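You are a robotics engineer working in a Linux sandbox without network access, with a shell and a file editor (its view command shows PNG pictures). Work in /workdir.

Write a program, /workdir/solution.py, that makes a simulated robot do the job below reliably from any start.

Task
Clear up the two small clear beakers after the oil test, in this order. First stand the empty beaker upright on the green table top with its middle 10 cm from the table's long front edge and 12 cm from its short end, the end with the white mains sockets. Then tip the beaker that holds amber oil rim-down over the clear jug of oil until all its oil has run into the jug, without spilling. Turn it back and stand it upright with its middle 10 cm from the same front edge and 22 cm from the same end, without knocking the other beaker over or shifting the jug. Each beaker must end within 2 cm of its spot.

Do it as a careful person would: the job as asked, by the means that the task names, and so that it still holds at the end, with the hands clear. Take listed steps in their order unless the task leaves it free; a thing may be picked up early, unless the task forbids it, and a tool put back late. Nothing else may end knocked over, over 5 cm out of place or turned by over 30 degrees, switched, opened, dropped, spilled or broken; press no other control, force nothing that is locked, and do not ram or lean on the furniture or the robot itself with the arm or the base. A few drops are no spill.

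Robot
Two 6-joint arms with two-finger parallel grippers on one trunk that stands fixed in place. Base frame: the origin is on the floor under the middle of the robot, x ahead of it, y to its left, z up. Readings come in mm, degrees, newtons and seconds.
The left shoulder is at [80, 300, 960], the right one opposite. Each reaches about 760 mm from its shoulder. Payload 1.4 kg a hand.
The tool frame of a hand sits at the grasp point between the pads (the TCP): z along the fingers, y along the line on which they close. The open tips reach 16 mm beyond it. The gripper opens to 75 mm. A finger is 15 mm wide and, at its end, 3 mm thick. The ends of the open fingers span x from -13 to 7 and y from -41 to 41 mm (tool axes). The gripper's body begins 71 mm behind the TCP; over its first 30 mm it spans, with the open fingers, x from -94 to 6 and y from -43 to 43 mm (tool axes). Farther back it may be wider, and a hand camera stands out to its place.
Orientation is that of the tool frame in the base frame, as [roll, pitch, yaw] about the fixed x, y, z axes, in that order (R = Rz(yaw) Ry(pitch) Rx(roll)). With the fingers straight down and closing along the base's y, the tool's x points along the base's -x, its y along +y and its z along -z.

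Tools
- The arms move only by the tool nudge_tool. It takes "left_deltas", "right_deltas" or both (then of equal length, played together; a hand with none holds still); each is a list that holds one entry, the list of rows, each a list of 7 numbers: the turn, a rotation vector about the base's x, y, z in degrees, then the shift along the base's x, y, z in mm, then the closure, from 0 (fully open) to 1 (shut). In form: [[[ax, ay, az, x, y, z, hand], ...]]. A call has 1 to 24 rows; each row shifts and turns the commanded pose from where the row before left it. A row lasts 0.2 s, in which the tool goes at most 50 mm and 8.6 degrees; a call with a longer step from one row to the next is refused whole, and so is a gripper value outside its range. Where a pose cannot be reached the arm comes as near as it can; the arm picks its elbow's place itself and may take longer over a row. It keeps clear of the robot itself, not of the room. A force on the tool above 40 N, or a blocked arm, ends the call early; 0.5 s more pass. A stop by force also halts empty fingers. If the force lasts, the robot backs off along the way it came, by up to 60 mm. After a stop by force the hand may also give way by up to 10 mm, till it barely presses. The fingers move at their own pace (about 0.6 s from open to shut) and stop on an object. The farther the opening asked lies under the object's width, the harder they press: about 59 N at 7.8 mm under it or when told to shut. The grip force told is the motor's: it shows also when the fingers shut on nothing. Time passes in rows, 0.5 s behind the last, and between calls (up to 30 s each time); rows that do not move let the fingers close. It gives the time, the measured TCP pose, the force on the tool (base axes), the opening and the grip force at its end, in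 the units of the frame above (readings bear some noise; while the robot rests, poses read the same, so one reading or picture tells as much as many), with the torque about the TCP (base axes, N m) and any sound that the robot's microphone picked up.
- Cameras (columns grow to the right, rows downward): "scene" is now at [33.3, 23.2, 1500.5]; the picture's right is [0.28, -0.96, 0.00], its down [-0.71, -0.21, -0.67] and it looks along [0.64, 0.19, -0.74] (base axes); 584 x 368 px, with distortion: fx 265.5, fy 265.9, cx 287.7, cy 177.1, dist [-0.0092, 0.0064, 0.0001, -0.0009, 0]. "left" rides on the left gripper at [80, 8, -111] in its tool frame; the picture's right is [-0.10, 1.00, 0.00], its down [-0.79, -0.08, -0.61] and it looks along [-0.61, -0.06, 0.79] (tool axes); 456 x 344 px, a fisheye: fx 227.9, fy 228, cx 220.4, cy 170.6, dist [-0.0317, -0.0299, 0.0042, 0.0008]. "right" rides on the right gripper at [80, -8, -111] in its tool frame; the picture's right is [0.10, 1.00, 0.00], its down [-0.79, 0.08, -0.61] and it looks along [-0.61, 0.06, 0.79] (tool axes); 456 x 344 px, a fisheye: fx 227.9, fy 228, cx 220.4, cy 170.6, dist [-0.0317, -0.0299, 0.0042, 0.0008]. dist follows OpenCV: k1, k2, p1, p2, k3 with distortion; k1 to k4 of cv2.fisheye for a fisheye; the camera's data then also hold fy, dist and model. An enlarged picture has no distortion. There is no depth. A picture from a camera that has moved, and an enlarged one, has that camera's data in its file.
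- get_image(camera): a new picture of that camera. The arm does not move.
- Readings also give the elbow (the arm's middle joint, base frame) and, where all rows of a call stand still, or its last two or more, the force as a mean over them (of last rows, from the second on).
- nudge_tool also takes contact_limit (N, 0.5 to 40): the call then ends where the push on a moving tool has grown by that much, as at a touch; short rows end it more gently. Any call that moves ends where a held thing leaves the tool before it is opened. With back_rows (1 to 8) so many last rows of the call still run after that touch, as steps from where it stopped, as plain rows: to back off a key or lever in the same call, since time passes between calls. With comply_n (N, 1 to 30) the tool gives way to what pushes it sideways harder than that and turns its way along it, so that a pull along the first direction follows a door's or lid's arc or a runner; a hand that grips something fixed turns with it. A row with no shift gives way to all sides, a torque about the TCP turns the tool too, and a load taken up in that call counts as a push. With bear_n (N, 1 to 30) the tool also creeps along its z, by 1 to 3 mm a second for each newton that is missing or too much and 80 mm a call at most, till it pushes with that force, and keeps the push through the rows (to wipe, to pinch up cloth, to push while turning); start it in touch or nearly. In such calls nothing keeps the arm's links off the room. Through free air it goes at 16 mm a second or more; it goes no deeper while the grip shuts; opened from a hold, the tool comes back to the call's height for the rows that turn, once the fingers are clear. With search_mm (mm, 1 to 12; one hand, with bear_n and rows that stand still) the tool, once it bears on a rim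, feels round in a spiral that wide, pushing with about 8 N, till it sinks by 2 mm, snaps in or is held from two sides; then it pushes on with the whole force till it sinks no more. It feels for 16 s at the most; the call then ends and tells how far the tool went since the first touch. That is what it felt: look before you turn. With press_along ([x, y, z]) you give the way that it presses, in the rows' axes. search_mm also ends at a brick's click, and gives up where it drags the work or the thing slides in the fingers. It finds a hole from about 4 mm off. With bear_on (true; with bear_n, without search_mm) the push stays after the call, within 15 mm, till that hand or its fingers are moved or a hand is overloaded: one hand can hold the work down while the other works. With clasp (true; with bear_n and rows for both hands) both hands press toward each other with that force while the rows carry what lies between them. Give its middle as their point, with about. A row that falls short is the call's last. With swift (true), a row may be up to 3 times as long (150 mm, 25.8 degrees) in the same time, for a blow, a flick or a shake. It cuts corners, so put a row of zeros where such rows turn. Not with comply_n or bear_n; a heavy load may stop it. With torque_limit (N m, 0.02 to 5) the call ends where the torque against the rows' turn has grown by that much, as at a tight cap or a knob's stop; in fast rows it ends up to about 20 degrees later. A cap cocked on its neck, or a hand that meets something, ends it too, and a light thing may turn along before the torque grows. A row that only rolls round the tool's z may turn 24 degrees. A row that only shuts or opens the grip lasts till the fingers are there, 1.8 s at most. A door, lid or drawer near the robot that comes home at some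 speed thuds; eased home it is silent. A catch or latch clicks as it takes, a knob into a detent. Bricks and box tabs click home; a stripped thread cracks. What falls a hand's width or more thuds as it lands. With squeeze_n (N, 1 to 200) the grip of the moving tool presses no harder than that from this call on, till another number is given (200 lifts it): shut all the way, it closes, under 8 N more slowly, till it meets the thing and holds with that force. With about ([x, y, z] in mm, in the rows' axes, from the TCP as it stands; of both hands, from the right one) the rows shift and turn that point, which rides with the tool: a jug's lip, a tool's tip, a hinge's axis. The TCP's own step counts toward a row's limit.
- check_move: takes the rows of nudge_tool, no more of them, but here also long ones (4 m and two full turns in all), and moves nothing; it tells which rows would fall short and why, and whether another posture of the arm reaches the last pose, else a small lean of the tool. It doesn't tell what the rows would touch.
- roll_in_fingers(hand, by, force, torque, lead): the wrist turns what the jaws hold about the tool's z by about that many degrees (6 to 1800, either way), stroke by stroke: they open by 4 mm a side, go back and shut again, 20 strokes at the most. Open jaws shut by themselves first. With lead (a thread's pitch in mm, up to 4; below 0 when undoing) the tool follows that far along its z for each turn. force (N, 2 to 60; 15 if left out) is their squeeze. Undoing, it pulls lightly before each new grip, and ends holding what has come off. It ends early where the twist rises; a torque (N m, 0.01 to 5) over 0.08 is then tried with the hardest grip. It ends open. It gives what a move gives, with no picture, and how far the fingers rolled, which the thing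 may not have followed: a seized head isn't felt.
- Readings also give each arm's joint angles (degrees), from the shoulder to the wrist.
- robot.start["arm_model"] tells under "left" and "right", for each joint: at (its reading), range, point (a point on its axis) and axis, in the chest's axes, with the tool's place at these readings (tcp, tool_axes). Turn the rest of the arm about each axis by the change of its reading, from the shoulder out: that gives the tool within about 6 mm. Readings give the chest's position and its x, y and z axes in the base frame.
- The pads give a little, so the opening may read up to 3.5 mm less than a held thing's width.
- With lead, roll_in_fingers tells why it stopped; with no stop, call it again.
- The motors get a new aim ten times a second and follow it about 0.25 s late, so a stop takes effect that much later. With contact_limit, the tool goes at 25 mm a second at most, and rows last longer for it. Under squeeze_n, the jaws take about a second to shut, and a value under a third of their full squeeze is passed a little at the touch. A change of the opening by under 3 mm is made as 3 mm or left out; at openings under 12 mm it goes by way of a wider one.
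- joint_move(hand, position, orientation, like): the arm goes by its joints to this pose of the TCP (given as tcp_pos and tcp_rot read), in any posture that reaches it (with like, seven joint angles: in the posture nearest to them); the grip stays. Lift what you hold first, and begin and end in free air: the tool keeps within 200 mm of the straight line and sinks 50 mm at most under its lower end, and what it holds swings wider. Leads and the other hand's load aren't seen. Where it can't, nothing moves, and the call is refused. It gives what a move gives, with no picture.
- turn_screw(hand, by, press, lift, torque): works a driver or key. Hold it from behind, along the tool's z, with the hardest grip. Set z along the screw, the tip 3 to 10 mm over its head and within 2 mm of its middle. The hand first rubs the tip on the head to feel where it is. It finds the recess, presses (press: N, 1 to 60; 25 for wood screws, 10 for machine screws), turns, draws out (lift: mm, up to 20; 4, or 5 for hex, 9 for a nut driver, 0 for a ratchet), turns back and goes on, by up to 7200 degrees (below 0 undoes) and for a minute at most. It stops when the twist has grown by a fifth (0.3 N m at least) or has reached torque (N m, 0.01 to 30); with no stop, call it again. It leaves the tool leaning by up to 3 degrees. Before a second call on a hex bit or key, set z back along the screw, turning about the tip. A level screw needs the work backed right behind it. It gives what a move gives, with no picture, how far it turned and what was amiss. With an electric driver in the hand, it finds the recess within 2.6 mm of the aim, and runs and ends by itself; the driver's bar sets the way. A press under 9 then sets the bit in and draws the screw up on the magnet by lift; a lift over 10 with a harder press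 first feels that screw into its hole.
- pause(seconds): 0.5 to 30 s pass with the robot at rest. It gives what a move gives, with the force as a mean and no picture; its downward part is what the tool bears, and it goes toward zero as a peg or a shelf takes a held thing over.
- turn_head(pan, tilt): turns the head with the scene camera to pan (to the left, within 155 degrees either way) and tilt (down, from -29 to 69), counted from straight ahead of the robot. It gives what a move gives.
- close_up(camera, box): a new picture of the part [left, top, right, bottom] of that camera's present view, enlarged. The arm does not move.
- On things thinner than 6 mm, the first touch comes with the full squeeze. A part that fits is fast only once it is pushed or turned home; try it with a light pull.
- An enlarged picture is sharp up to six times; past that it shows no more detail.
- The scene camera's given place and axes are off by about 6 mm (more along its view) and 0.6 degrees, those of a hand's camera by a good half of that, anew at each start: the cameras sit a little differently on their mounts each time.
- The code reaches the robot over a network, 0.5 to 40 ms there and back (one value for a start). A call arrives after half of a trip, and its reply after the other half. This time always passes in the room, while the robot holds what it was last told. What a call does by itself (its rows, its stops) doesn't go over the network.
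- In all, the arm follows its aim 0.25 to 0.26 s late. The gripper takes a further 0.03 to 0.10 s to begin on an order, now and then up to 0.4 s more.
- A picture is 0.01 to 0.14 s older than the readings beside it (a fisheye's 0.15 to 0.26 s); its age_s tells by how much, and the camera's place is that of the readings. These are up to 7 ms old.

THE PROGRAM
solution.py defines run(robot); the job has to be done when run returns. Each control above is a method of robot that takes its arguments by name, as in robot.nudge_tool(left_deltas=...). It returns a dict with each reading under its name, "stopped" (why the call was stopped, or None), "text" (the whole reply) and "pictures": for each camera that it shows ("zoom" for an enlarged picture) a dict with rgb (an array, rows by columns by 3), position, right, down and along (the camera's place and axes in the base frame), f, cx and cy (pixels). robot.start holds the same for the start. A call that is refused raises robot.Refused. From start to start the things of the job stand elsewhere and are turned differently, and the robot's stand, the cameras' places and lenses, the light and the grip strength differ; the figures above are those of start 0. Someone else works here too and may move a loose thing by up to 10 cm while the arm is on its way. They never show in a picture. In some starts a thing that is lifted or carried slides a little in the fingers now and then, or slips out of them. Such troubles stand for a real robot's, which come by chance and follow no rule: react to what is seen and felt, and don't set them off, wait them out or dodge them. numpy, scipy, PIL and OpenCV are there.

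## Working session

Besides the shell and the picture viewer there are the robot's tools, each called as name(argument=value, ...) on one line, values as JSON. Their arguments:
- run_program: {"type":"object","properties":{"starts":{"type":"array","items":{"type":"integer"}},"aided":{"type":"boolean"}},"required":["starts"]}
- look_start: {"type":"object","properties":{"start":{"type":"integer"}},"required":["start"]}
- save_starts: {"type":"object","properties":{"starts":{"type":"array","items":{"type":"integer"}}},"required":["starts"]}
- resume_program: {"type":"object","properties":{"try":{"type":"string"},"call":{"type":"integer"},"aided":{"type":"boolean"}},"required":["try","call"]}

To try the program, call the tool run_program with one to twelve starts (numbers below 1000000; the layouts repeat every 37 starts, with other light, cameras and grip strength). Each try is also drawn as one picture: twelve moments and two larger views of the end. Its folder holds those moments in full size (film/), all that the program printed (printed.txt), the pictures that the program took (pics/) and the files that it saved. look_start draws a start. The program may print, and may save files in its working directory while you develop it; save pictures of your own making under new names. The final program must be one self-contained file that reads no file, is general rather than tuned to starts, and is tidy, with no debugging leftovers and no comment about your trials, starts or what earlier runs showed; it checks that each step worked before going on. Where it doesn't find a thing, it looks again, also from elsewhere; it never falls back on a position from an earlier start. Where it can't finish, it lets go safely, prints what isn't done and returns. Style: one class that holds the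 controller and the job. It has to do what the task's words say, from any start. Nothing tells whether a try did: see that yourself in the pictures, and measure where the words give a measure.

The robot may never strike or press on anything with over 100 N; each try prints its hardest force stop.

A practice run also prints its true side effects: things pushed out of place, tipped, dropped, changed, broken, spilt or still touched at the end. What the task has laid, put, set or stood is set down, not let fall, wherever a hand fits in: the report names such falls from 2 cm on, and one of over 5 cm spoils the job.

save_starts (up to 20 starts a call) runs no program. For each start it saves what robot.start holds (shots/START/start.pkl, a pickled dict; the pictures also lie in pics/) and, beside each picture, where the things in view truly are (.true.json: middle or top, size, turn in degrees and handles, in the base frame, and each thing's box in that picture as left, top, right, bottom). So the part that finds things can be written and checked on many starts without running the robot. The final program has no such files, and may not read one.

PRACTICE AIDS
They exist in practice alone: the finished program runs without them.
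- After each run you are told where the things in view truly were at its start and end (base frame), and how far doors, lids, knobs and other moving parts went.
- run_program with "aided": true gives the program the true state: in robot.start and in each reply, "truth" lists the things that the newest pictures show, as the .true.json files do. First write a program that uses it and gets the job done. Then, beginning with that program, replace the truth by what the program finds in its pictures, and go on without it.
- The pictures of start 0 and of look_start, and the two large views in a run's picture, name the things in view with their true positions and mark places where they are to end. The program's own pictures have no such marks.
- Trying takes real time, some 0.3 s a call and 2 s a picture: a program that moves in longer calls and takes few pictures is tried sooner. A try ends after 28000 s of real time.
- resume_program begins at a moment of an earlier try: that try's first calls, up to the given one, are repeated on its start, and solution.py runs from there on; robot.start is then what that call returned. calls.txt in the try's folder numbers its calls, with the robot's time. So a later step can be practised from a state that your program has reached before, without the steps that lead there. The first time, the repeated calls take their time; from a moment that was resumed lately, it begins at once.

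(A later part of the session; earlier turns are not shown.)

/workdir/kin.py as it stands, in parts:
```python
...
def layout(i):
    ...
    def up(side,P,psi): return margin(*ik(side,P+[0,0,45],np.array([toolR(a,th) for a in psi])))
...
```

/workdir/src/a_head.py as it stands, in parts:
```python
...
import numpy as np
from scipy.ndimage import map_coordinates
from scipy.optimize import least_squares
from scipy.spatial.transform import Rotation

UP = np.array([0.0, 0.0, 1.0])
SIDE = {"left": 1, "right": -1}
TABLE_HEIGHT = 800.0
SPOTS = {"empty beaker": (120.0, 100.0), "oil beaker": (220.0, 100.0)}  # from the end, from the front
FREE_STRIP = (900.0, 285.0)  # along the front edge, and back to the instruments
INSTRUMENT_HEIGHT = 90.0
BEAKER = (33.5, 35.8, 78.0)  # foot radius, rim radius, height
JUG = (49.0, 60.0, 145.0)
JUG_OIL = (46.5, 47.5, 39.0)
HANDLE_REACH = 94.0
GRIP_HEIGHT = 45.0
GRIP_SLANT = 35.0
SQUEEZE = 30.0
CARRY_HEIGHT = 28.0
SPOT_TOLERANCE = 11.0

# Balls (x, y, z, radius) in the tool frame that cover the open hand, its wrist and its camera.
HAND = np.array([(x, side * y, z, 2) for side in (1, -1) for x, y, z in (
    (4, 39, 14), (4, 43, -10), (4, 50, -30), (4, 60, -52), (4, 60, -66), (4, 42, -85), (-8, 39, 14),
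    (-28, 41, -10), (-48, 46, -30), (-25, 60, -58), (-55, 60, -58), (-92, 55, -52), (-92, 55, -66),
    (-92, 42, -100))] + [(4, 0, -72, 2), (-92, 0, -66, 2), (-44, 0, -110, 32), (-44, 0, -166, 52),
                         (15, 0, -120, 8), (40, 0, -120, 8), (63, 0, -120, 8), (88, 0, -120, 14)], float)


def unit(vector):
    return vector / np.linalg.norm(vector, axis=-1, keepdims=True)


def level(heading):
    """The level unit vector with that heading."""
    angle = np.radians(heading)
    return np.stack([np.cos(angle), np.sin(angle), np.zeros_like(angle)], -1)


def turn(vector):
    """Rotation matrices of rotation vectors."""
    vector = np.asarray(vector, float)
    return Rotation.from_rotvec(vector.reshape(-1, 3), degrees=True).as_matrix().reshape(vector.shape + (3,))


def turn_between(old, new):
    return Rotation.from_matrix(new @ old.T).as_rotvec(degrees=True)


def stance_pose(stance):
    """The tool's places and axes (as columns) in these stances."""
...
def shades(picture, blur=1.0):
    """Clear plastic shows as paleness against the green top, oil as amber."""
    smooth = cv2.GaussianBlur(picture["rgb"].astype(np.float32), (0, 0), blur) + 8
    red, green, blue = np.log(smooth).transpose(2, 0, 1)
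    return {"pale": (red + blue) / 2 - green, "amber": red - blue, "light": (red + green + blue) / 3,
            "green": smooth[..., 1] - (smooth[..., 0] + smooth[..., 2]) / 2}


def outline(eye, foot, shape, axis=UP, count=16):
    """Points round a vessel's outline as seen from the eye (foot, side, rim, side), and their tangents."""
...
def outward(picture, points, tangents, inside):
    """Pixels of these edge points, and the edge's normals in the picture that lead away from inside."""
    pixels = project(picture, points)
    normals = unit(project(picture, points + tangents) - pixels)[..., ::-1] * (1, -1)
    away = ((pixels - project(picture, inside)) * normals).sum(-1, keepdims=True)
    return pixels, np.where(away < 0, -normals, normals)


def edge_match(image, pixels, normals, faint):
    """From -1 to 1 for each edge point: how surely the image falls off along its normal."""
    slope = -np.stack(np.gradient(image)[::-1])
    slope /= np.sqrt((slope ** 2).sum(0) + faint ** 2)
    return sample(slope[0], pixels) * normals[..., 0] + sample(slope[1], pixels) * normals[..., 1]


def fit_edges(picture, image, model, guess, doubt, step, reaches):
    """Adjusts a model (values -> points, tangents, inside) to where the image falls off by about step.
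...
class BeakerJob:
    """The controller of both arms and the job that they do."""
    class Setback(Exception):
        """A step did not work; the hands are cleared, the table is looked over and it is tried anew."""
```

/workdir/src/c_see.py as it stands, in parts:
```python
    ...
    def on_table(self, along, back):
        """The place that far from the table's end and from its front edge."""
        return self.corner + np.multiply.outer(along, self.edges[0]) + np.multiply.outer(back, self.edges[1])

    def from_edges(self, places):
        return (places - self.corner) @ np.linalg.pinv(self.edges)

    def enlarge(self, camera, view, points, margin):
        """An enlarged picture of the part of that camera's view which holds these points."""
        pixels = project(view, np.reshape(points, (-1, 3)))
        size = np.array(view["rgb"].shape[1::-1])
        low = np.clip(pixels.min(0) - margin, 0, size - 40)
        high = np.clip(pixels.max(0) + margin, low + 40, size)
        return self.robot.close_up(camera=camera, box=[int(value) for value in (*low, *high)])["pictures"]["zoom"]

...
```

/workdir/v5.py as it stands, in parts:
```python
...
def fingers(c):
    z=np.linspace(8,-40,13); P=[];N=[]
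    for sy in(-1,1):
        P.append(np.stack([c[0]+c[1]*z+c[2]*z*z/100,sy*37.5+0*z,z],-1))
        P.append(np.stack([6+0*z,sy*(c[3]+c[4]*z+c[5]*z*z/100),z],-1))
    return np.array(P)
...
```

```bash
cd /workdir && cat > src/b_move.py <<'E'

    def __init__(self, robot):
        self.robot, self.state = robot, robot.start
        self.closure = dict.fromkeys(SIDE, 0.0)
        self.offset = {hand: np.zeros(3) for hand in SIDE}  # an arm's readings less the head camera's measure
        self.trim = {hand: np.eye(3) for hand in SIDE}  # a tool's read axes in its true ones
        self.eyes = {hand: self.hand_camera(hand) for hand in SIDE}
        self.eye_quality = dict.fromkeys(SIDE, 0.0)
        self.view = self.corner = self.edges = None
        self.places = {}
        self.holder = self.held = self.grasp = None  # the grasp is the beaker's foot and axis in the tool frame
        self.oil_left = True

    # ---------------------------------------------------------------- moving

    def reading(self, hand):
        angles = self.state[hand + "_tcp_rot"]
        return np.array(self.state[hand + "_tcp_pos"]), Rotation.from_euler("xyz", angles, degrees=True).as_matrix()

    def pose(self, hand):
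        """The tool's place and axes, corrected by what its camera has seen."""
        place, axes = self.reading(hand)
        return place - self.offset[hand], axes @ self.trim[hand].T

    def stance(self, hand):
        place, axes = self.pose(hand)
        heading = np.degrees(np.arctan2(-axes[0, 1], axes[1, 1]))
        return np.r_[place, heading, np.degrees(np.arctan2(-axes[2, 2], axes[:, 2] @ level(heading)))]

    def gripping(self, hand):
        return self.closure[hand] > 0 and 55 < self.state[hand + "_opening"] < 73.5

    def nudge(self, hand, rows, **options):
        """Plays rows (turn, shift) and checks that the arm ran free and still holds what it held."""
        rows = [[*map(float, row), self.closure[hand]] for row in rows]
        self.state = self.robot.nudge_tool(**{hand + "_deltas": [rows]}, **options)
        if hand == self.holder and not self.gripping(hand):
            self.places[self.held] = self.held_foot() * (1, 1, 0) + TABLE_HEIGHT * UP
            self.holder = None
            raise self.Setback(f"the {self.held} slipped out of the fingers")
        if self.state["stopped"]:
            raise self.Setback(f"the {hand} arm was stopped: {self.state['stopped']}")

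    def follow(self, hand, places, axes, pace=1.0):
        """Takes the tool through these poses; pace 1 is 150 mm or 30 degrees a second."""
        place, turned = self.pose(hand)
        places, turns = np.vstack([place, places]), Rotation.from_matrix([turned, *axes])
        angles = np.degrees((turns[1:] * turns[:-1].inv()).magnitude())
        lengths = np.maximum(np.linalg.norm(np.diff(places, axis=0), axis=1) / 30, angles / 6) / pace + 1e-6
        marks = np.r_[0, np.cumsum(lengths)]
        times = np.linspace(0, marks[-1], int(marks[-1]) + 2)
        places, turns = interp1d(marks, places, axis=0)(times), Slerp(marks, turns)(times)
        rows = np.c_[(turns[1:] * turns[:-1].inv()).as_rotvec(degrees=True), np.diff(places, axis=0)]
        for part in np.array_split(np.arange(len(rows)), len(rows) // 23 + 1):
            place, turned = self.pose(hand)
            lag = np.r_[turn_between(turned, turns[int(part[0])].as_matrix()), places[part[0]] - place]
            if np.linalg.norm(lag[3:]) > 50 or np.linalg.norm(lag[:3]) > 20:
                raise self.Setback(f"the {hand} arm did not follow its path")
            self.nudge(hand, [*(rows[part] + lag / len(part)), np.zeros(6)])

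    def reach(self, hand, place, axes, sideways=2.0, tries=4):
        """Goes straight to a pose, and on by what friction leaves of the way."""
        for _ in range(tries):
            here, turned = self.pose(hand)
            miss = place - here
            if abs(miss @ axes[:, 1]) < sideways and np.linalg.norm(miss) < 3 * sideways and \
                    np.linalg.norm(turn_between(turned, axes)) < 2:
                break
            self.follow(hand, [place], [axes], 0.4)
        if np.linalg.norm(place - self.pose(hand)[0]) > 15:
            raise self.Setback(f"the {hand} hand did not get where it should")

    def set_fingers(self, hand, closure):
        self.closure[hand] = closure
        self.nudge(hand, np.zeros((7, 6)), squeeze_n=SQUEEZE)

    def held_foot(self):
        place, axes = self.pose(self.holder)
        return place + axes @ self.grasp[0]

E
cat > src/d_hand.py <<'E'
    # ---------------------------------------------------------------- the hands' cameras

    def hand_camera(self, hand):
        """That hand's camera in its tool frame."""
        picture, (place, axes) = self.robot.start["pictures"][hand], self.reading(hand)
        camera = {name: unit(picture[name] @ axes) for name in ("right", "down", "along")}
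        return {**picture, **camera, "position": (picture["position"] - place) @ axes}

    def hand_picture(self, hand, points, margin):
        """An enlarged picture of these points, with its camera in the tool frame."""
        eye = self.eyes[hand]
        picture = self.enlarge(hand, eye, points, margin)
        return {**picture, **{name: eye[name] for name in ("position", "right", "down", "along")}}

    def adjust_eye(self, hand):
        """Finds how the camera sits on its mount from where it shows the edges of the open fingers."""
        z = np.linspace(8.0, -40.0, 17)
        inner = np.stack([0.7 * z + 0.0005 * z ** 2 - 17.0, 0 * z + 37.5, z], -1)
        outer = np.stack([0 * z + 6.0, 42.9 - 0.2 * z + 0.0042 * z ** 2, z], -1)
        edges = np.array([inner, outer, inner * (1, -1, 1), outer * (1, -1, 1)])
        points, inside = edges.reshape(-1, 3), edges[[1, 0, 3, 2]].reshape(-1, 3)
        tangents = np.gradient(edges, axis=1).reshape(-1, 3)
        picture = self.hand_picture(hand, points, 20)
        dark = -shades(picture)["light"]
        shifts = grid((14, 1.75), (8, 1.0), (15, 3.0))[:, None]
        match = edge_match(dark, *outward(picture, points + shifts, tangents, inside + shifts), 0.03).mean(-1)
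        shift, seen = fit_edges(picture, dark, lambda shift: (points + shift, tangents, inside + shift),
                                shifts[match.argmax(), 0], 10.0, 0.2, (4, 2))
        if seen.mean() > max(self.eye_quality[hand], 0.4):
            self.eye_quality[hand] = seen.mean()
            self.eyes[hand]["position"] = self.eyes[hand]["position"] - shift

    def sight_beaker(self, hand, foot, axis, doubt, lean):
        """The foot and axis of a beaker in the tool frame, within about doubt and lean of those given, or None."""
        eye = self.eyes[hand]["position"]
        ahead = unit(np.cross((0, 1, 0), axis))
        frame = np.array([ahead, np.cross(axis, ahead), axis])

        def lower_outline(foot, axis, count):
            points, tangents = outline(eye, foot, BEAKER_BELOW, axis, count)
            kept = np.r_[:2 * count, 3 * count:4 * count]
            return points[..., kept, :], tangents[..., kept, :], foot[..., None, :] + BEAKER_BELOW[2] / 2 * axis

        def model(values):
            return lower_outline(values[:3], unit(axis + np.radians(values[3:]) @ frame[:2]), 20)

        feet = foot + grid((doubt, 5.0), (doubt, 1.5), (doubt, 1.5)) @ frame
        picture = self.hand_picture(hand, lower_outline(feet[::50], axis, 4)[0], 8)
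        red = np.minimum(shades(picture, 1.2)["red"], 0)
        edges = outward(picture, *lower_outline(feet, axis, 7))
        match = edge_match(cv2.GaussianBlur(red, (0, 0), 2.0), *edges, 0.006).mean(-1)
        values, seen = fit_edges(picture, red, model, np.r_[feet[match.argmax()], 0, 0],
                                 np.r_[np.full(3, 10.0), lean, lean], 0.05, (8, 4, 2.5))
        base, one_side, other_side = seen.reshape(3, -1).mean(1)
        if base < 0.6 or one_side + other_side < 0.4:
            return None
        return values[:3], unit(axis + np.radians(values[3:]) @ frame[:2])

    def locate_hand(self, hand, name, doubt):
        """Corrects the hand's pose by where its camera shows a beaker that stands on the table."""
        place, axes = self.pose(hand)
        sighted = self.sight_beaker(hand, (self.places[name] - place) @ axes, UP @ axes, doubt, 1.5)
        if sighted is None:
            raise self.Setback(f"the {name} is not in front of the hand")
        foot, axis = sighted
        axes = turn(np.degrees(np.cross(axes @ axis, UP))) @ axes
        read_place, read_axes = self.reading(hand)
        self.trim[hand] = axes.T @ read_axes
        self.offset[hand] = read_place + axes @ foot - self.places[name]

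    def check_grasp(self):
        """Sees how the beaker sits in the fingers now."""
        self.grasp = self.sight_beaker(self.holder, *self.grasp, 15.0, 5.0) or self.grasp

E
cat > src/e_plan.py <<'E'
    # ---------------------------------------------------------------- planning

    def leeway(self, hand, places, axes):
        """Degrees that the tightest joint has left in these poses; 2 mm of stretch count as one."""
        x, y, z = np.moveaxis(axes @ self.trim[hand], -1, 0)
        wrist = places + self.offset[hand] + WRIST[0] * x + WRIST[2] * z - np.multiply(ARM_ROOT, (1, SIDE[hand], 1))
        out = unit(wrist * (1, 1, 0))
        across = np.cross(UP, out)
        swing = (z * across).sum(-1)
        link = unit(z - swing[..., None] * across)
        pitch = np.arctan2((link * out).sum(-1), link[..., 2]) % (2 * np.pi)
        normal = np.cross(link, across)
        roll = np.arctan2((normal * y).sum(-1), -(normal * x).sum(-1))
        shoulder_offset, upper, fore, last = LINKS
        far = (wrist * out).sum(-1) - shoulder_offset - last * np.sin(pitch)
        high = wrist[..., 2] - last * np.cos(pitch)
        span = np.hypot(far, high)
        elbow = np.arccos(np.clip((span ** 2 - upper ** 2 - fore ** 2) / (2 * upper * fore), -1, 1))
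        shoulder = np.arctan2(far, high) - np.arctan2(fore * np.sin(elbow), upper + fore * np.cos(elbow))
        elbow += np.radians(FOREARM_KINK)
        joints = np.degrees([shoulder, elbow, pitch - shoulder - elbow, np.arcsin(np.clip(swing, -1, 1)), roll])
        spare = [np.minimum(joint - low, high - joint) for joint, (low, high) in zip(joints, JOINT_RANGES)]
        return np.min([*spare, (upper + fore - span) / 2], axis=0)

    @staticmethod
    def balls(grasp):
        """The balls that cover the hand and the beaker in it."""
        if grasp is None:
            return HAND
        foot, axis = grasp
        ahead = unit(np.cross((0, 1, 0), axis))
        ring = BEAKER[1] * level(np.arange(0.0, 360.0, 30.0)) @ np.array([ahead, np.cross(axis, ahead), axis])
        points = np.vstack([foot + ring, foot + ring + BEAKER[2] * axis])
        return np.vstack([HAND, np.c_[points, np.ones(len(points))]])

    def obstacles(self, target):
        """Upright cylinders (middle, radius, top, gap to keep); huge ones stand for straight edges."""
        huge = 1e5
        cylinders = [((DECK[0] - huge, 0), huge, DECK[1], 4)]
        cylinders += [((ARM_ROOT[0], side * ARM_ROOT[1]), 55, ARM_ROOT[2] + 40, 4) for side in SIDE.values()]
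        if self.corner is not None:
            cylinders.append((self.on_table(400, FREE_STRIP[1] + huge), huge, TABLE_HEIGHT + INSTRUMENT_HEIGHT, 4))
        for name, place in self.places.items():
            if name == "jug":
                top = TABLE_HEIGHT + JUG[2]
                cylinders += [(place, JUG[1], top, 8), (place, HANDLE_REACH, top, -28)]
            elif name != target:
                cylinders.append((place, BEAKER[1], TABLE_HEIGHT + BEAKER[2], 6))
        return cylinders

    def strain(self, hand, stances, target=None, grasp=None):
        """How tight these stances are for the joints and for the things round the hand; 1 is just bearable."""
        places, axes = stance_pose(stances)
        balls = self.balls(grasp)
        middles = places[..., None, :] + balls[:, :3] @ np.swapaxes(axes, -1, -2)
        shortfalls = [2 * (3 - self.leeway(hand, places, axes))]
        for middle, radius, top, gap in self.obstacles(target):
            beside = np.hypot(middles[..., 0] - middle[0], middles[..., 1] - middle[1]) - radius
            above = middles[..., 2] - top
            apart = np.where(np.minimum(beside, above) > 0, np.hypot(beside, above), np.maximum(beside, above))
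            shortfalls.append(gap - (apart - balls[:, 3]).min(-1))
        return np.exp(np.minimum(shortfalls, 200) / 10).sum(0)

    @staticmethod
    def stance_at(place, heading, back=0.0, up=0.0):
        """The stance that far behind and above the one in which a beaker at that place is gripped."""
        tool = place + (GRIP_HEIGHT + up) * UP - back * level(heading)
        rest = np.broadcast_arrays(heading, GRIP_SLANT, tool[..., 0])[:2]
        return np.concatenate([tool, np.stack(rest, -1)], -1)

    def best_heading(self, hand, name, place):
        """The strain and heading of the easiest way in to that beaker at that place (or at each of many)."""
        headings = np.arange(-100.0, 101.0, 5.0)
        way = [self.stance_at(place[..., None, :], headings, back, up) for back, up in (*APPROACH, (0, 0))]
        strain = self.strain(hand, np.array(way), name).max(0) + 0.03 * (headings / 60) ** 2
        return strain.min(-1), headings[strain.argmin(-1)]

    def route(self, hand, goal):
        """Stances that lead to the goal: an empty hand goes over everything, a beaker round it, low over the table."""
        start, loaded = self.stance(hand), hand == self.holder
        sides = grid((150, 50), (150, 50), (0, 1), (30, 30), (0, 1))
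        vias = np.vstack([start, goal, (start + goal) / 2 + sides])
        heights = [(start[2], goal[2])] * loaded + [(TABLE_HEIGHT + 120 + GRIP_HEIGHT,) * 2] * loaded
        ways = np.array([[start, start, via, via, goal, goal] for via in vias])
        ways = np.repeat(ways[None], len(heights) + 1, axis=0)
        ways[:, :, 1:5, 2] = np.repeat([*heights, (max(OVER_ALL, start[2]), max(OVER_ALL, goal[2]))], 2, 1)[:, None]
        ways = ways.reshape(-1, 6, 5)
        steps = interp1d(np.arange(6), ways, axis=1)(np.r_[0:1:0.5, 1:2:0.125, 2:3:0.25, 3:4:0.125, 4:5.1:0.5])
        strain = self.strain(hand, steps, self.held if loaded else None, self.grasp if loaded else None)
        lengths = np.linalg.norm(np.diff(steps, axis=1), axis=-1)
        cost = strain.max(1) + strain.mean(1) + lengths.sum(1) / 3000
        if loaded:
            cost += (lengths * (steps[:, 1:, 2] > TABLE_HEIGHT + 100)).sum(1) / 1000
            cost += np.exp((45 - self.from_edges(steps[..., :3]).min((1, 2))) / 15)
        return ways[cost.argmin(), 1:]

    def travel(self, hand, goal):
        self.follow(hand, *stance_pose(self.route(hand, goal)), 0.6 if hand == self.holder else 1.2)

    def free_place(self, name, hands):
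        """A place off the spots where these hands can set that beaker down and take it up."""
        places = self.on_table(*np.meshgrid(np.arange(70, 600, 30.0), np.arange(70, 220, 30.0))).reshape(-1, 3)
        others = [place for other, place in self.places.items() if other != name]
        others += [self.on_table(*spot) for spot in SPOTS.values()]
        cost = sum(self.best_heading(hand, name, places)[0] for hand in hands)
        cost += sum(np.exp((100 - np.linalg.norm(places - other, axis=1)) / 15) for other in others)
        return places[(cost + np.linalg.norm(places - self.places[name], axis=1) / 2000).argmin()]

    def plan_pour(self, hand, grasp):
        """The cost and the poses of the best way to tip a beaker so held over the jug, a pose every 5 degrees."""
        foot, axis = grasp
        balls, tilts = self.balls(grasp), np.arange(0.0, POUR_TILTS[1] + 1, 5.0)
        ahead = unit(np.cross((0, 1, 0), axis))
        upright = np.array([ahead, np.cross(axis, ahead), axis])
        headings = turn(np.outer(np.arange(-180.0, 180.0, 2.0), UP))
        swerves = np.arange(-5, 6)
        plans = []
        for side, backed in itertools.product((-60, -50, -40, 40, 50, 60), (0, 70)):
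            axes = turn(np.outer(tilts, (0, 1, 0))) @ turn(-side * UP) @ upright
            lip = foot + BEAKER[2] * axis + BEAKER[1] * level(side) @ upright
            places = np.outer(LIP_SHORT + backed * np.clip(1 - tilts / 45, 0, 1), (-1, 0, 0)) - axes @ lip
            middles = places[:, None] + balls[:, :3] @ np.swapaxes(axes, 1, 2)
            beside = np.maximum(np.hypot(middles[..., 0], middles[..., 1]) - balls[:, 3] - HANDLE_REACH - 20, 0)
            places[:, 2] += JUG[2] + POUR_GAP + (balls[:, 3] - middles[..., 2] - beside).max(1)
            places = self.places["jug"] + np.einsum("hij,tj->thi", headings, places)
            axes = headings @ axes[:, None]
            strain = np.exp(np.minimum(3 - self.leeway(hand, places, axes), 100) / 4)
            costs, choices = [strain[0] + abs(side) / 200], []
            for row in strain[1:]:
                options = np.array([np.roll(costs[-1], swerve) + 0.003 * swerve ** 2 for swerve in swerves])
                choices.append(swerves[options.argmin(0)])
                costs.append(options.min(0) + row / 3)
            costs = np.array(costs) + np.interp(tilts, (0, *POUR_TILTS), (300, 3, 0))[:, None]
            last, heading = np.unravel_index(costs.argmin(), costs.shape)
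            path = [heading]
            for choice in choices[:last][::-1]:
                path.insert(0, (path[0] - choice[path[0]]) % len(headings))
            plans.append((costs.min(), places[np.arange(last + 1), path], axes[np.arange(last + 1), path]))
        return min(plans, key=lambda plan: plan[0])

E
python3 - <<'E'
s=open('/workdir/src/a_head.py').read()
s=s.replace("from scipy.ndimage import","from scipy.interpolate import interp1d\nfrom scipy.ndimage import").replace("import Rotation\n","import Rotation, Slerp\n")
s=s.replace("JUG = (49","BEAKER_BELOW = (33.5, 34.7, 40.0)  # the part that a hand's camera sees against the table\nJUG = (49")
s=s.replace("SPOT_TOLERANCE = 11.0\n","""SPOT_TOLERANCE = 11.0
APPROACH = ((100.0, 60.0), (62.0, 10.0), (36.0, 0.0), (22.0, 0.0))  # behind and above the grip
OVER_ALL = 1010.0
PARKED = (200.0, 560.0, 1040.0, 60.0, 50.0)
POUR_TILTS = (115.0, 150.0)  # least and most
POUR_GAP = 28.0  # between the jug's rim and what moves over it
LIP_SHORT = 12.0  # of the jug's middle

# The left arm: its root, its links, its wrist in the tool frame, and the ranges of its joints after the first.
ARM_ROOT = (60.0, 300.0, 960.0)
LINKS = (20.0, 264.0, 252.2, 74.0)
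FOREARM_KINK = 13.76
WRIST = (-44.2, 0.0, -166.3)
JOINT_RANGES = ((-88, 118), (0, 175), (-88, 88), (-88, 88), (-118, 118))
DECK = (155.0, 845.0)  # front and top of the trunk's deck
""")
s=s.replace('''def turn(vector):''','''def grid(*ranges):
    """All combinations of values about zero, each given as (greatest, step)."""
    values = [step * np.arange(-(most // step), most // step + 1) for most, step in ranges]
    return np.stack(np.meshgrid(*values, indexing="ij"), -1).reshape(-1, len(ranges))


def turn(vector):''')
s=s.replace('''"amber": red - blue, "light": (red + green + blue) / 3,
            "green"''','''"amber": red - blue, "red": red - green,
            "light": (red + green + blue) / 3, "green"''')
open('/workdir/src/a_head.py','w').write(s)
E
cat > t2.py <<'E'
import pickle,time,sys,glob
exec(''.join(open(f).read() for f in sorted(glob.glob('src/[a-e]_*.py'))))
from kin import layout,ik
np.set_printoptions(precision=2,suppress=True,linewidth=220)
class Rb: start=pickle.load(open('shots/0/start.pkl','rb'))
for s in range(37):
    T=layout(s); j=BeakerJob(Rb); j.corner=T['corner']; j.edges=np.array([T['u'],T['v']])
    hd=level(T['jyaw']); j.places={'empty beaker':T['G'],'oil beaker':T['S'],'jug':T['J']+6*hd}
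    out=f'{s:2d}'
    def bh(h,n,p):
        st,a=j.best_heading(h,n,p)
        P,R=stance_pose([j.stance_at(p,a,b,u) for b,u in(*APPROACH,(0,0))]); M=P[:,None]+HAND[:,:3]@R.transpose(0,2,1)
        d=(np.maximum(np.linalg.norm((M-j.places['jug']-88*hd)[...,:2],axis=-1)-14,M[...,2]-940)-HAND[:,3]).min()
        return f' {h[0]}{min(st,99):5.2f}@{a:4.0f}'+(f'!{d:.0f}' if d<25 and st<2 else '')
    out+=' G'+bh('right','empty beaker',T['G'])+bh('right','empty beaker',T['gG']); j.places['empty beaker']=T['gG']
    out+=' S'+bh('left','oil beaker',T['S'])+bh('left','oil beaker',T['gS'])
    R=stance_pose([0,0,0,0,35.])[1]; g=(-45*UP@R,UP@R); t=time.time()
    c,P,A=j.plan_pour('left',g); lw=j.leeway('left',P,A)
    hdg=lambda A:np.degrees(np.arctan2(-A[0,1],A[1,1]))
    lipz=(P[-1]+A[-1]@(g[0]+78*g[1]))[2]-945
    out+=f' pour {c:.2f} tilt {5*len(P)-5} lw {lw.min():.0f} h0 {hdg(A[0]):.0f} rimz {lipz:.0f} R {min(99,j.plan_pour("right",g)[0]):.1f}'
    print(out)
print(time.time()-t)
E
python3 t2.py
```

```text
 0 G r 0.02@  40 r 0.00@ -15 S l 0.01@  10 l 0.07@ -80 pour 2.09 tilt 130 lw 7 h0 58 rimz 109 R 99.0
 1 G r 0.01@  20 r 0.01@  25 S l 0.01@  25 l 0.10@ -65 pour 2.07 tilt 130 lw 8 h0 44 rimz 109 R 99.0
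 2 G r 0.02@  30 r 0.00@ -15 S l 0.00@   0 l 0.07@ -75 pour 2.09 tilt 130 lw 7 h0 -58 rimz 109 R 99.0
 3 G r 0.00@ -10 r 0.02@ -25 S l 0.03@ -15 l 0.19@ -95 pour 15.93 tilt 115 lw -6 h0 -20 rimz 108 R 99.0
 4 G r 0.00@   5 r 0.00@ -15 S l 0.01@  30 l 0.07@ -80 pour 2.09 tilt 130 lw 7 h0 56 rimz 109 R 99.0
 5 G r 0.00@   0 r 0.00@ -15 S l 0.03@  45 l 0.07@ -80 pour 2.06 tilt 130 lw 8 h0 -42 rimz 109 R 99.0
 6 G r 0.02@  35 r 0.01@ -20 S l 0.02@  35 l 0.07@ -75 pour 2.08 tilt 130 lw 7 h0 58 rimz 109 R 99.0
 7 G r 0.00@   5 r 0.00@ -15 S l 0.00@  -5 l 0.07@ -75!11 pour 2.10 tilt 130 lw 7 h0 40 rimz 109 R 99.0
 8 G r 0.01@ -15 r 0.02@ -25 S l 0.21@ -20 l 0.29@ -50 pour 3.16 tilt 120 lw 8 h0 -32 rimz 112 R 99.0
 9 G r 0.00@   5 r 0.00@ -15 S l 0.01@  25 l 0.07@ -75 pour 2.06 tilt 130 lw 8 h0 -58 rimz 109 R 99.0
10 G r 0.01@  20 r 0.01@  25 S l 0.01@  20 l 0.10@ -65 pour 2.09 tilt 130 lw 7 h0 46 rimz 109 R 99.0
11 G r 0.00@  -5 r 0.01@  25 S l 0.00@   0 l 0.10@ -65 pour 2.06 tilt 130 lw 8 h0 -56 rimz 109 R 99.0
12 G r 0.00@   5 r 0.00@ -15 S l 0.14@  55 l 0.07@ -80 pour 2.07 tilt 130 lw 8 h0 -48 rimz 109 R 99.0
13 G r 0.00@  15 r 0.03@  10 S l 0.03@ -10 l 0.12@ -55!7 pour 2.16 tilt 130 lw 7 h0 8 rimz 109 R 3.5
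14 G r 0.02@  40 r 0.01@ -20 S l 0.01@   0 l 0.07@ -75 pour 2.06 tilt 130 lw 8 h0 -50 rimz 109 R 99.0
15 G r 0.02@  35 r 0.00@  15 S l 0.00@ -10 l 0.14@ -55 pour 2.58 tilt 125 lw 9 h0 14 rimz 111 R 99.0
16 G r 0.02@  35 r 0.00@ -15 S l 0.01@  25 l 0.07@ -80 pour 2.07 tilt 130 lw 8 h0 -40 rimz 109 R 99.0
17 G r 0.06@  60 r 0.01@   0 S l 0.00@  -5 l 0.08@ -65 pour 2.08 tilt 130 lw 7 h0 34 rimz 109 R 79.0
18 G r 0.00@   5 r 0.01@ -20 S l 0.01@  30 l 0.07@ -80 pour 2.06 tilt 130 lw 8 h0 72 rimz 109 R 99.0
19 G r 0.01@  25 r 0.10@  75 S l 0.18@ -40 l 0.25@  -5 pour 2.10 tilt 130 lw 8 h0 14 rimz 109 R 3.2
20 G r 0.02@  45 r 0.02@  45 S l 0.02@ -40 l 0.08@ -65 pour 2.07 tilt 130 lw 8 h0 32 rimz 109 R 3.4
21 G r 0.00@   0 r 0.01@ -25 S l 0.01@  20 l 0.07@ -75 pour 2.07 tilt 130 lw 8 h0 -60 rimz 109 R 99.0
22 G r 0.00@  10 r 0.00@ -15 S l 0.01@  25 l 0.07@ -80 pour 2.09 tilt 130 lw 7 h0 -36 rimz 109 R 99.0
23 G r 0.08@  80 r 0.00@ -15 S l 0.01@  30 l 0.07@ -80 pour 2.08 tilt 130 lw 8 h0 54 rimz 109 R 99.0
24 G r 0.09@  70 r 0.00@   0 S l 0.04@  20 l 0.14@ -55 pour 2.20 tilt 130 lw 8 h0 22 rimz 109 R 99.0
25 G r 0.05@  35 r 0.07@  75 S l 0.38@ -50!-12 l 0.18@ -45!2 pour 2.08 tilt 130 lw 7 h0 -76 rimz 109 R 2.8
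26 G r 0.01@  -5 r 0.02@  45 S l 0.01@ -25 l 0.08@ -70 pour 2.07 tilt 130 lw 8 h0 26 rimz 109 R 3.3
27 G r 0.00@   0 r 0.01@ -20 S l 0.01@  25 l 0.07@ -75 pour 2.08 tilt 130 lw 7 h0 -40 rimz 109 R 99.0
28 G r 0.03@  25 r 0.01@  25 S l 0.00@   0 l 0.10@ -65 pour 2.06 tilt 130 lw 8 h0 -52 rimz 109 R 99.0
29 G r 0.02@  20 r 0.01@ -30 S l 0.00@   5 l 0.07@ -80 pour 2.07 tilt 130 lw 8 h0 34 rimz 109 R 99.0
30 G r 0.01@  -5 r 0.06@  70 S l 0.00@  -5 l 0.17@-100 pour 4.03 tilt 120 lw 5 h0 -10 rimz 112 R 99.0
31 G r 0.00@  10 r 0.00@ -15 S l 0.00@   0 l 0.07@ -75 pour 2.09 tilt 130 lw 7 h0 -56 rimz 109 R 99.0
32 G r 0.00@   5 r 0.05@  65 S l 0.00@   5 l 0.17@-100 pour 266.20 tilt 15 lw -7 h0 -22 rimz 113 R 99.0
33 G r 0.02@   0 r 0.01@ -30 S l 0.02@ -35 l 0.07@ -75 pour 2.07 tilt 130 lw 8 h0 38 rimz 109 R 27.5
34 G r 0.00@  10 r 0.00@   0 S l 0.03@  35 l10.14@ -45 pour 2.22 tilt 130 lw 8 h0 -38 rimz 109 R 99.0
35 G r 0.03@  40 r 0.00@ -15 S l 0.02@  30 l 0.07@ -75 pour 2.07 tilt 130 lw 8 h0 40 rimz 109 R 99.0
36 G r 0.00@   0 r 0.01@ -20 S l 0.04@  35 l 0.07@ -70 pour 2.06 tilt 130 lw 8 h0 42 rimz 109 R 99.0
0.11512899398803711
```

```bash
cd /workdir && cat > t3.py <<'E'
import pickle,time,sys,glob
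exec(''.join(open(f).read() for f in sorted(glob.glob('src/[a-e]_*.py'))))
from kin import layout,ik
np.set_printoptions(precision=0,suppress=True,linewidth=220)
class Rb: start=pickle.load(open('shots/0/start.pkl','rb'))
def table(j,slant,side,short,gap,backed=70,hand='left'):
    R=stance_pose([0,0,0,0,slant])[1]; foot,axis=grasp=(-45*UP@R,UP@R)
    balls, tilts = j.balls(grasp), np.arange(0.0, 151, 10.0)
    ahead = unit(np.cross((0, 1, 0), axis)); upright = np.array([ahead, np.cross(axis, ahead), axis])
    headings = turn(np.outer(np.arange(-180.0, 180.0, 2.0), UP))
    axes = turn(np.outer(tilts, (0, 1, 0))) @ turn(-side * UP) @ upright
    lip = foot + BEAKER[2] * axis + BEAKER[1] * level(side) @ upright
    places = np.outer(short + backed * np.clip(1 - tilts / 45, 0, 1), (-1, 0, 0)) - axes @ lip
    middles = places[:, None] + balls[:, :3] @ np.swapaxes(axes, 1, 2)
    beside = np.maximum(np.hypot(middles[..., 0], middles[..., 1]) - balls[:, 3] - HANDLE_REACH - 20, 0)
    places[:, 2] += JUG[2] + gap + (balls[:, 3] - middles[..., 2] - beside).max(1)
    lz=(places+axes@lip)[:,2]-145
    places = j.places["jug"] + np.einsum("hij,tj->thi", headings, places)
    lw=j.leeway(hand, places, headings @ axes[:, None])
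    return lw.max(1),lw.argmax(1)*2-180,lz
for s in (3,32):
    T=layout(s); j=BeakerJob(Rb); hd=level(T['jyaw']); j.places={'jug':T['J']+6*hd}; print(s,j.places,T['jyaw'],T['S'])
    for slant,side,short,gap in((35,40,12,28),(35,60,12,28),(35,-60,12,28),(35,75,12,28),(30,60,12,28),(25,60,12,28),(35,60,12,15)):
        a,b,c=table(j,slant,side,short,gap); print(slant,side,short,gap,a)
        if side==60 and slant==35 and gap==28: print('  head',b,'\n  lipz',c)
for s in (25,13,7):
    T=layout(s); print(s,{k:(T[k] if k!='jyaw' else T[k]) for k in('G','S','J','jyaw','gG','gS')})
E
python3 t3.py
```

```text
3 {'jug': array([668., 134., 800.])} 33.0 [532.  61. 800.]
35 40 12 28 [ 53.  30.   8. -11. -25. -29. -24. -13.   3.  10.  10.   8.   3.  -6.   1.   4.]
35 60 12 28 [45. 27. 11. -1. -6. -3.  4. 15. 25. 25. 21. 13.  1.  4. 13.  7.]
  head [  18   26   36   48   64   80   92  102   98   86   78   70   58 -170 -176  178] 
  lipz [107. 106. 102.  97.  89.  79.  68.  56.  43.  47.  59.  71.  81.  90.  99. 120.]
35 -60 12 28 [45. 27. 11. -1. -6. -3.  4. 15. 25. 25. 20. 13.  2.  5. 13.  7.]
35 75 12 28 [37. 23. 12.  7.  8. 14. 22. 33. 36. 31. 21.  4. 14. 18. 11.  5.]
30 60 12 28 [ 55.  37.  21.   9.   2.   3.   8.  16.  27.  26.  22.  16.   5. -10.   8.   9.]
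25 60 12 28 [65. 48. 32. 19. 11.  9. 12. 19. 28. 28. 23. 17.  9. -1.  1.  9.]
35 60 12 15 [49. 30. 14.  2. -3. -0.  7. 17. 27. 26. 21. 13.  1.  4. 13.  6.]
32 {'jug': array([744., 190., 800.])} 37.0 [611.  88. 800.]
35 40 12 28 [ 27.   4. -18. -38. -52. -56. -52. -41. -26. -11.  -4.  -4.  -8. -17. -20. -11.]
35 60 12 28 [ 19.  -0. -16. -28. -34. -31. -24. -14.  -2.   8.   9.   3.  -7.  -9.  -3.  -2.]
  head [  24   32   40   54   70   86   98  108  116  122  104   92   80 -170 -178  178] 
  lipz [107. 106. 102.  97.  89.  79.  68.  56.  43.  47.  59.  71.  81.  90.  99. 120.]
35 -60 12 28 [ 19.  -0. -16. -28. -34. -31. -24. -14.  -2.   8.   9.   4.  -7.  -9.  -4.  -3.]
35 75 12 28 [ 10.  -4. -15. -21. -20. -15.  -6.   3.  13.  20.  15.   3.   5.   6.   5.   1.]
30 60 12 28 [ 28.  10.  -6. -18. -25. -25. -20. -12.  -2.   8.  10.   5.  -4. -19.  -8.  -5.]
25 60 12 28 [ 38.  21.   5.  -8. -16. -18. -16. -10.  -1.   8.  11.   7.  -1. -12. -15.  -9.]
35 60 12 15 [ 22.   3. -13. -25. -31. -29. -22. -11.   0.  10.  10.   4.  -7.  -9.  -3.  -2.]
25 {'G': array([ 500., -211.,  800.]), 'S': array([ 445., -107.,  800.]), 'J': array([470., 100., 800.]), 'jyaw': -123.0, 'gG': array([ 430., -200.,  800.]), 'gS': array([ 430., -100.,  800.])}
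13 {'G': array([ 539., -281.,  800.]), 'S': array([ 477., -128.,  800.]), 'J': array([530.,  76., 800.]), 'jyaw': -123.0, 'gG': array([ 480., -250.,  800.]), 'gS': array([ 480., -150.,  800.])}
7 {'G': array([ 507., -143.,  800.]), 'S': array([458.,  15., 800.]), 'J': array([519., 223., 800.]), 'jyaw': -138.0, 'gG': array([ 480., -200.,  800.]), 'gS': array([ 480., -100.,  800.])}
```

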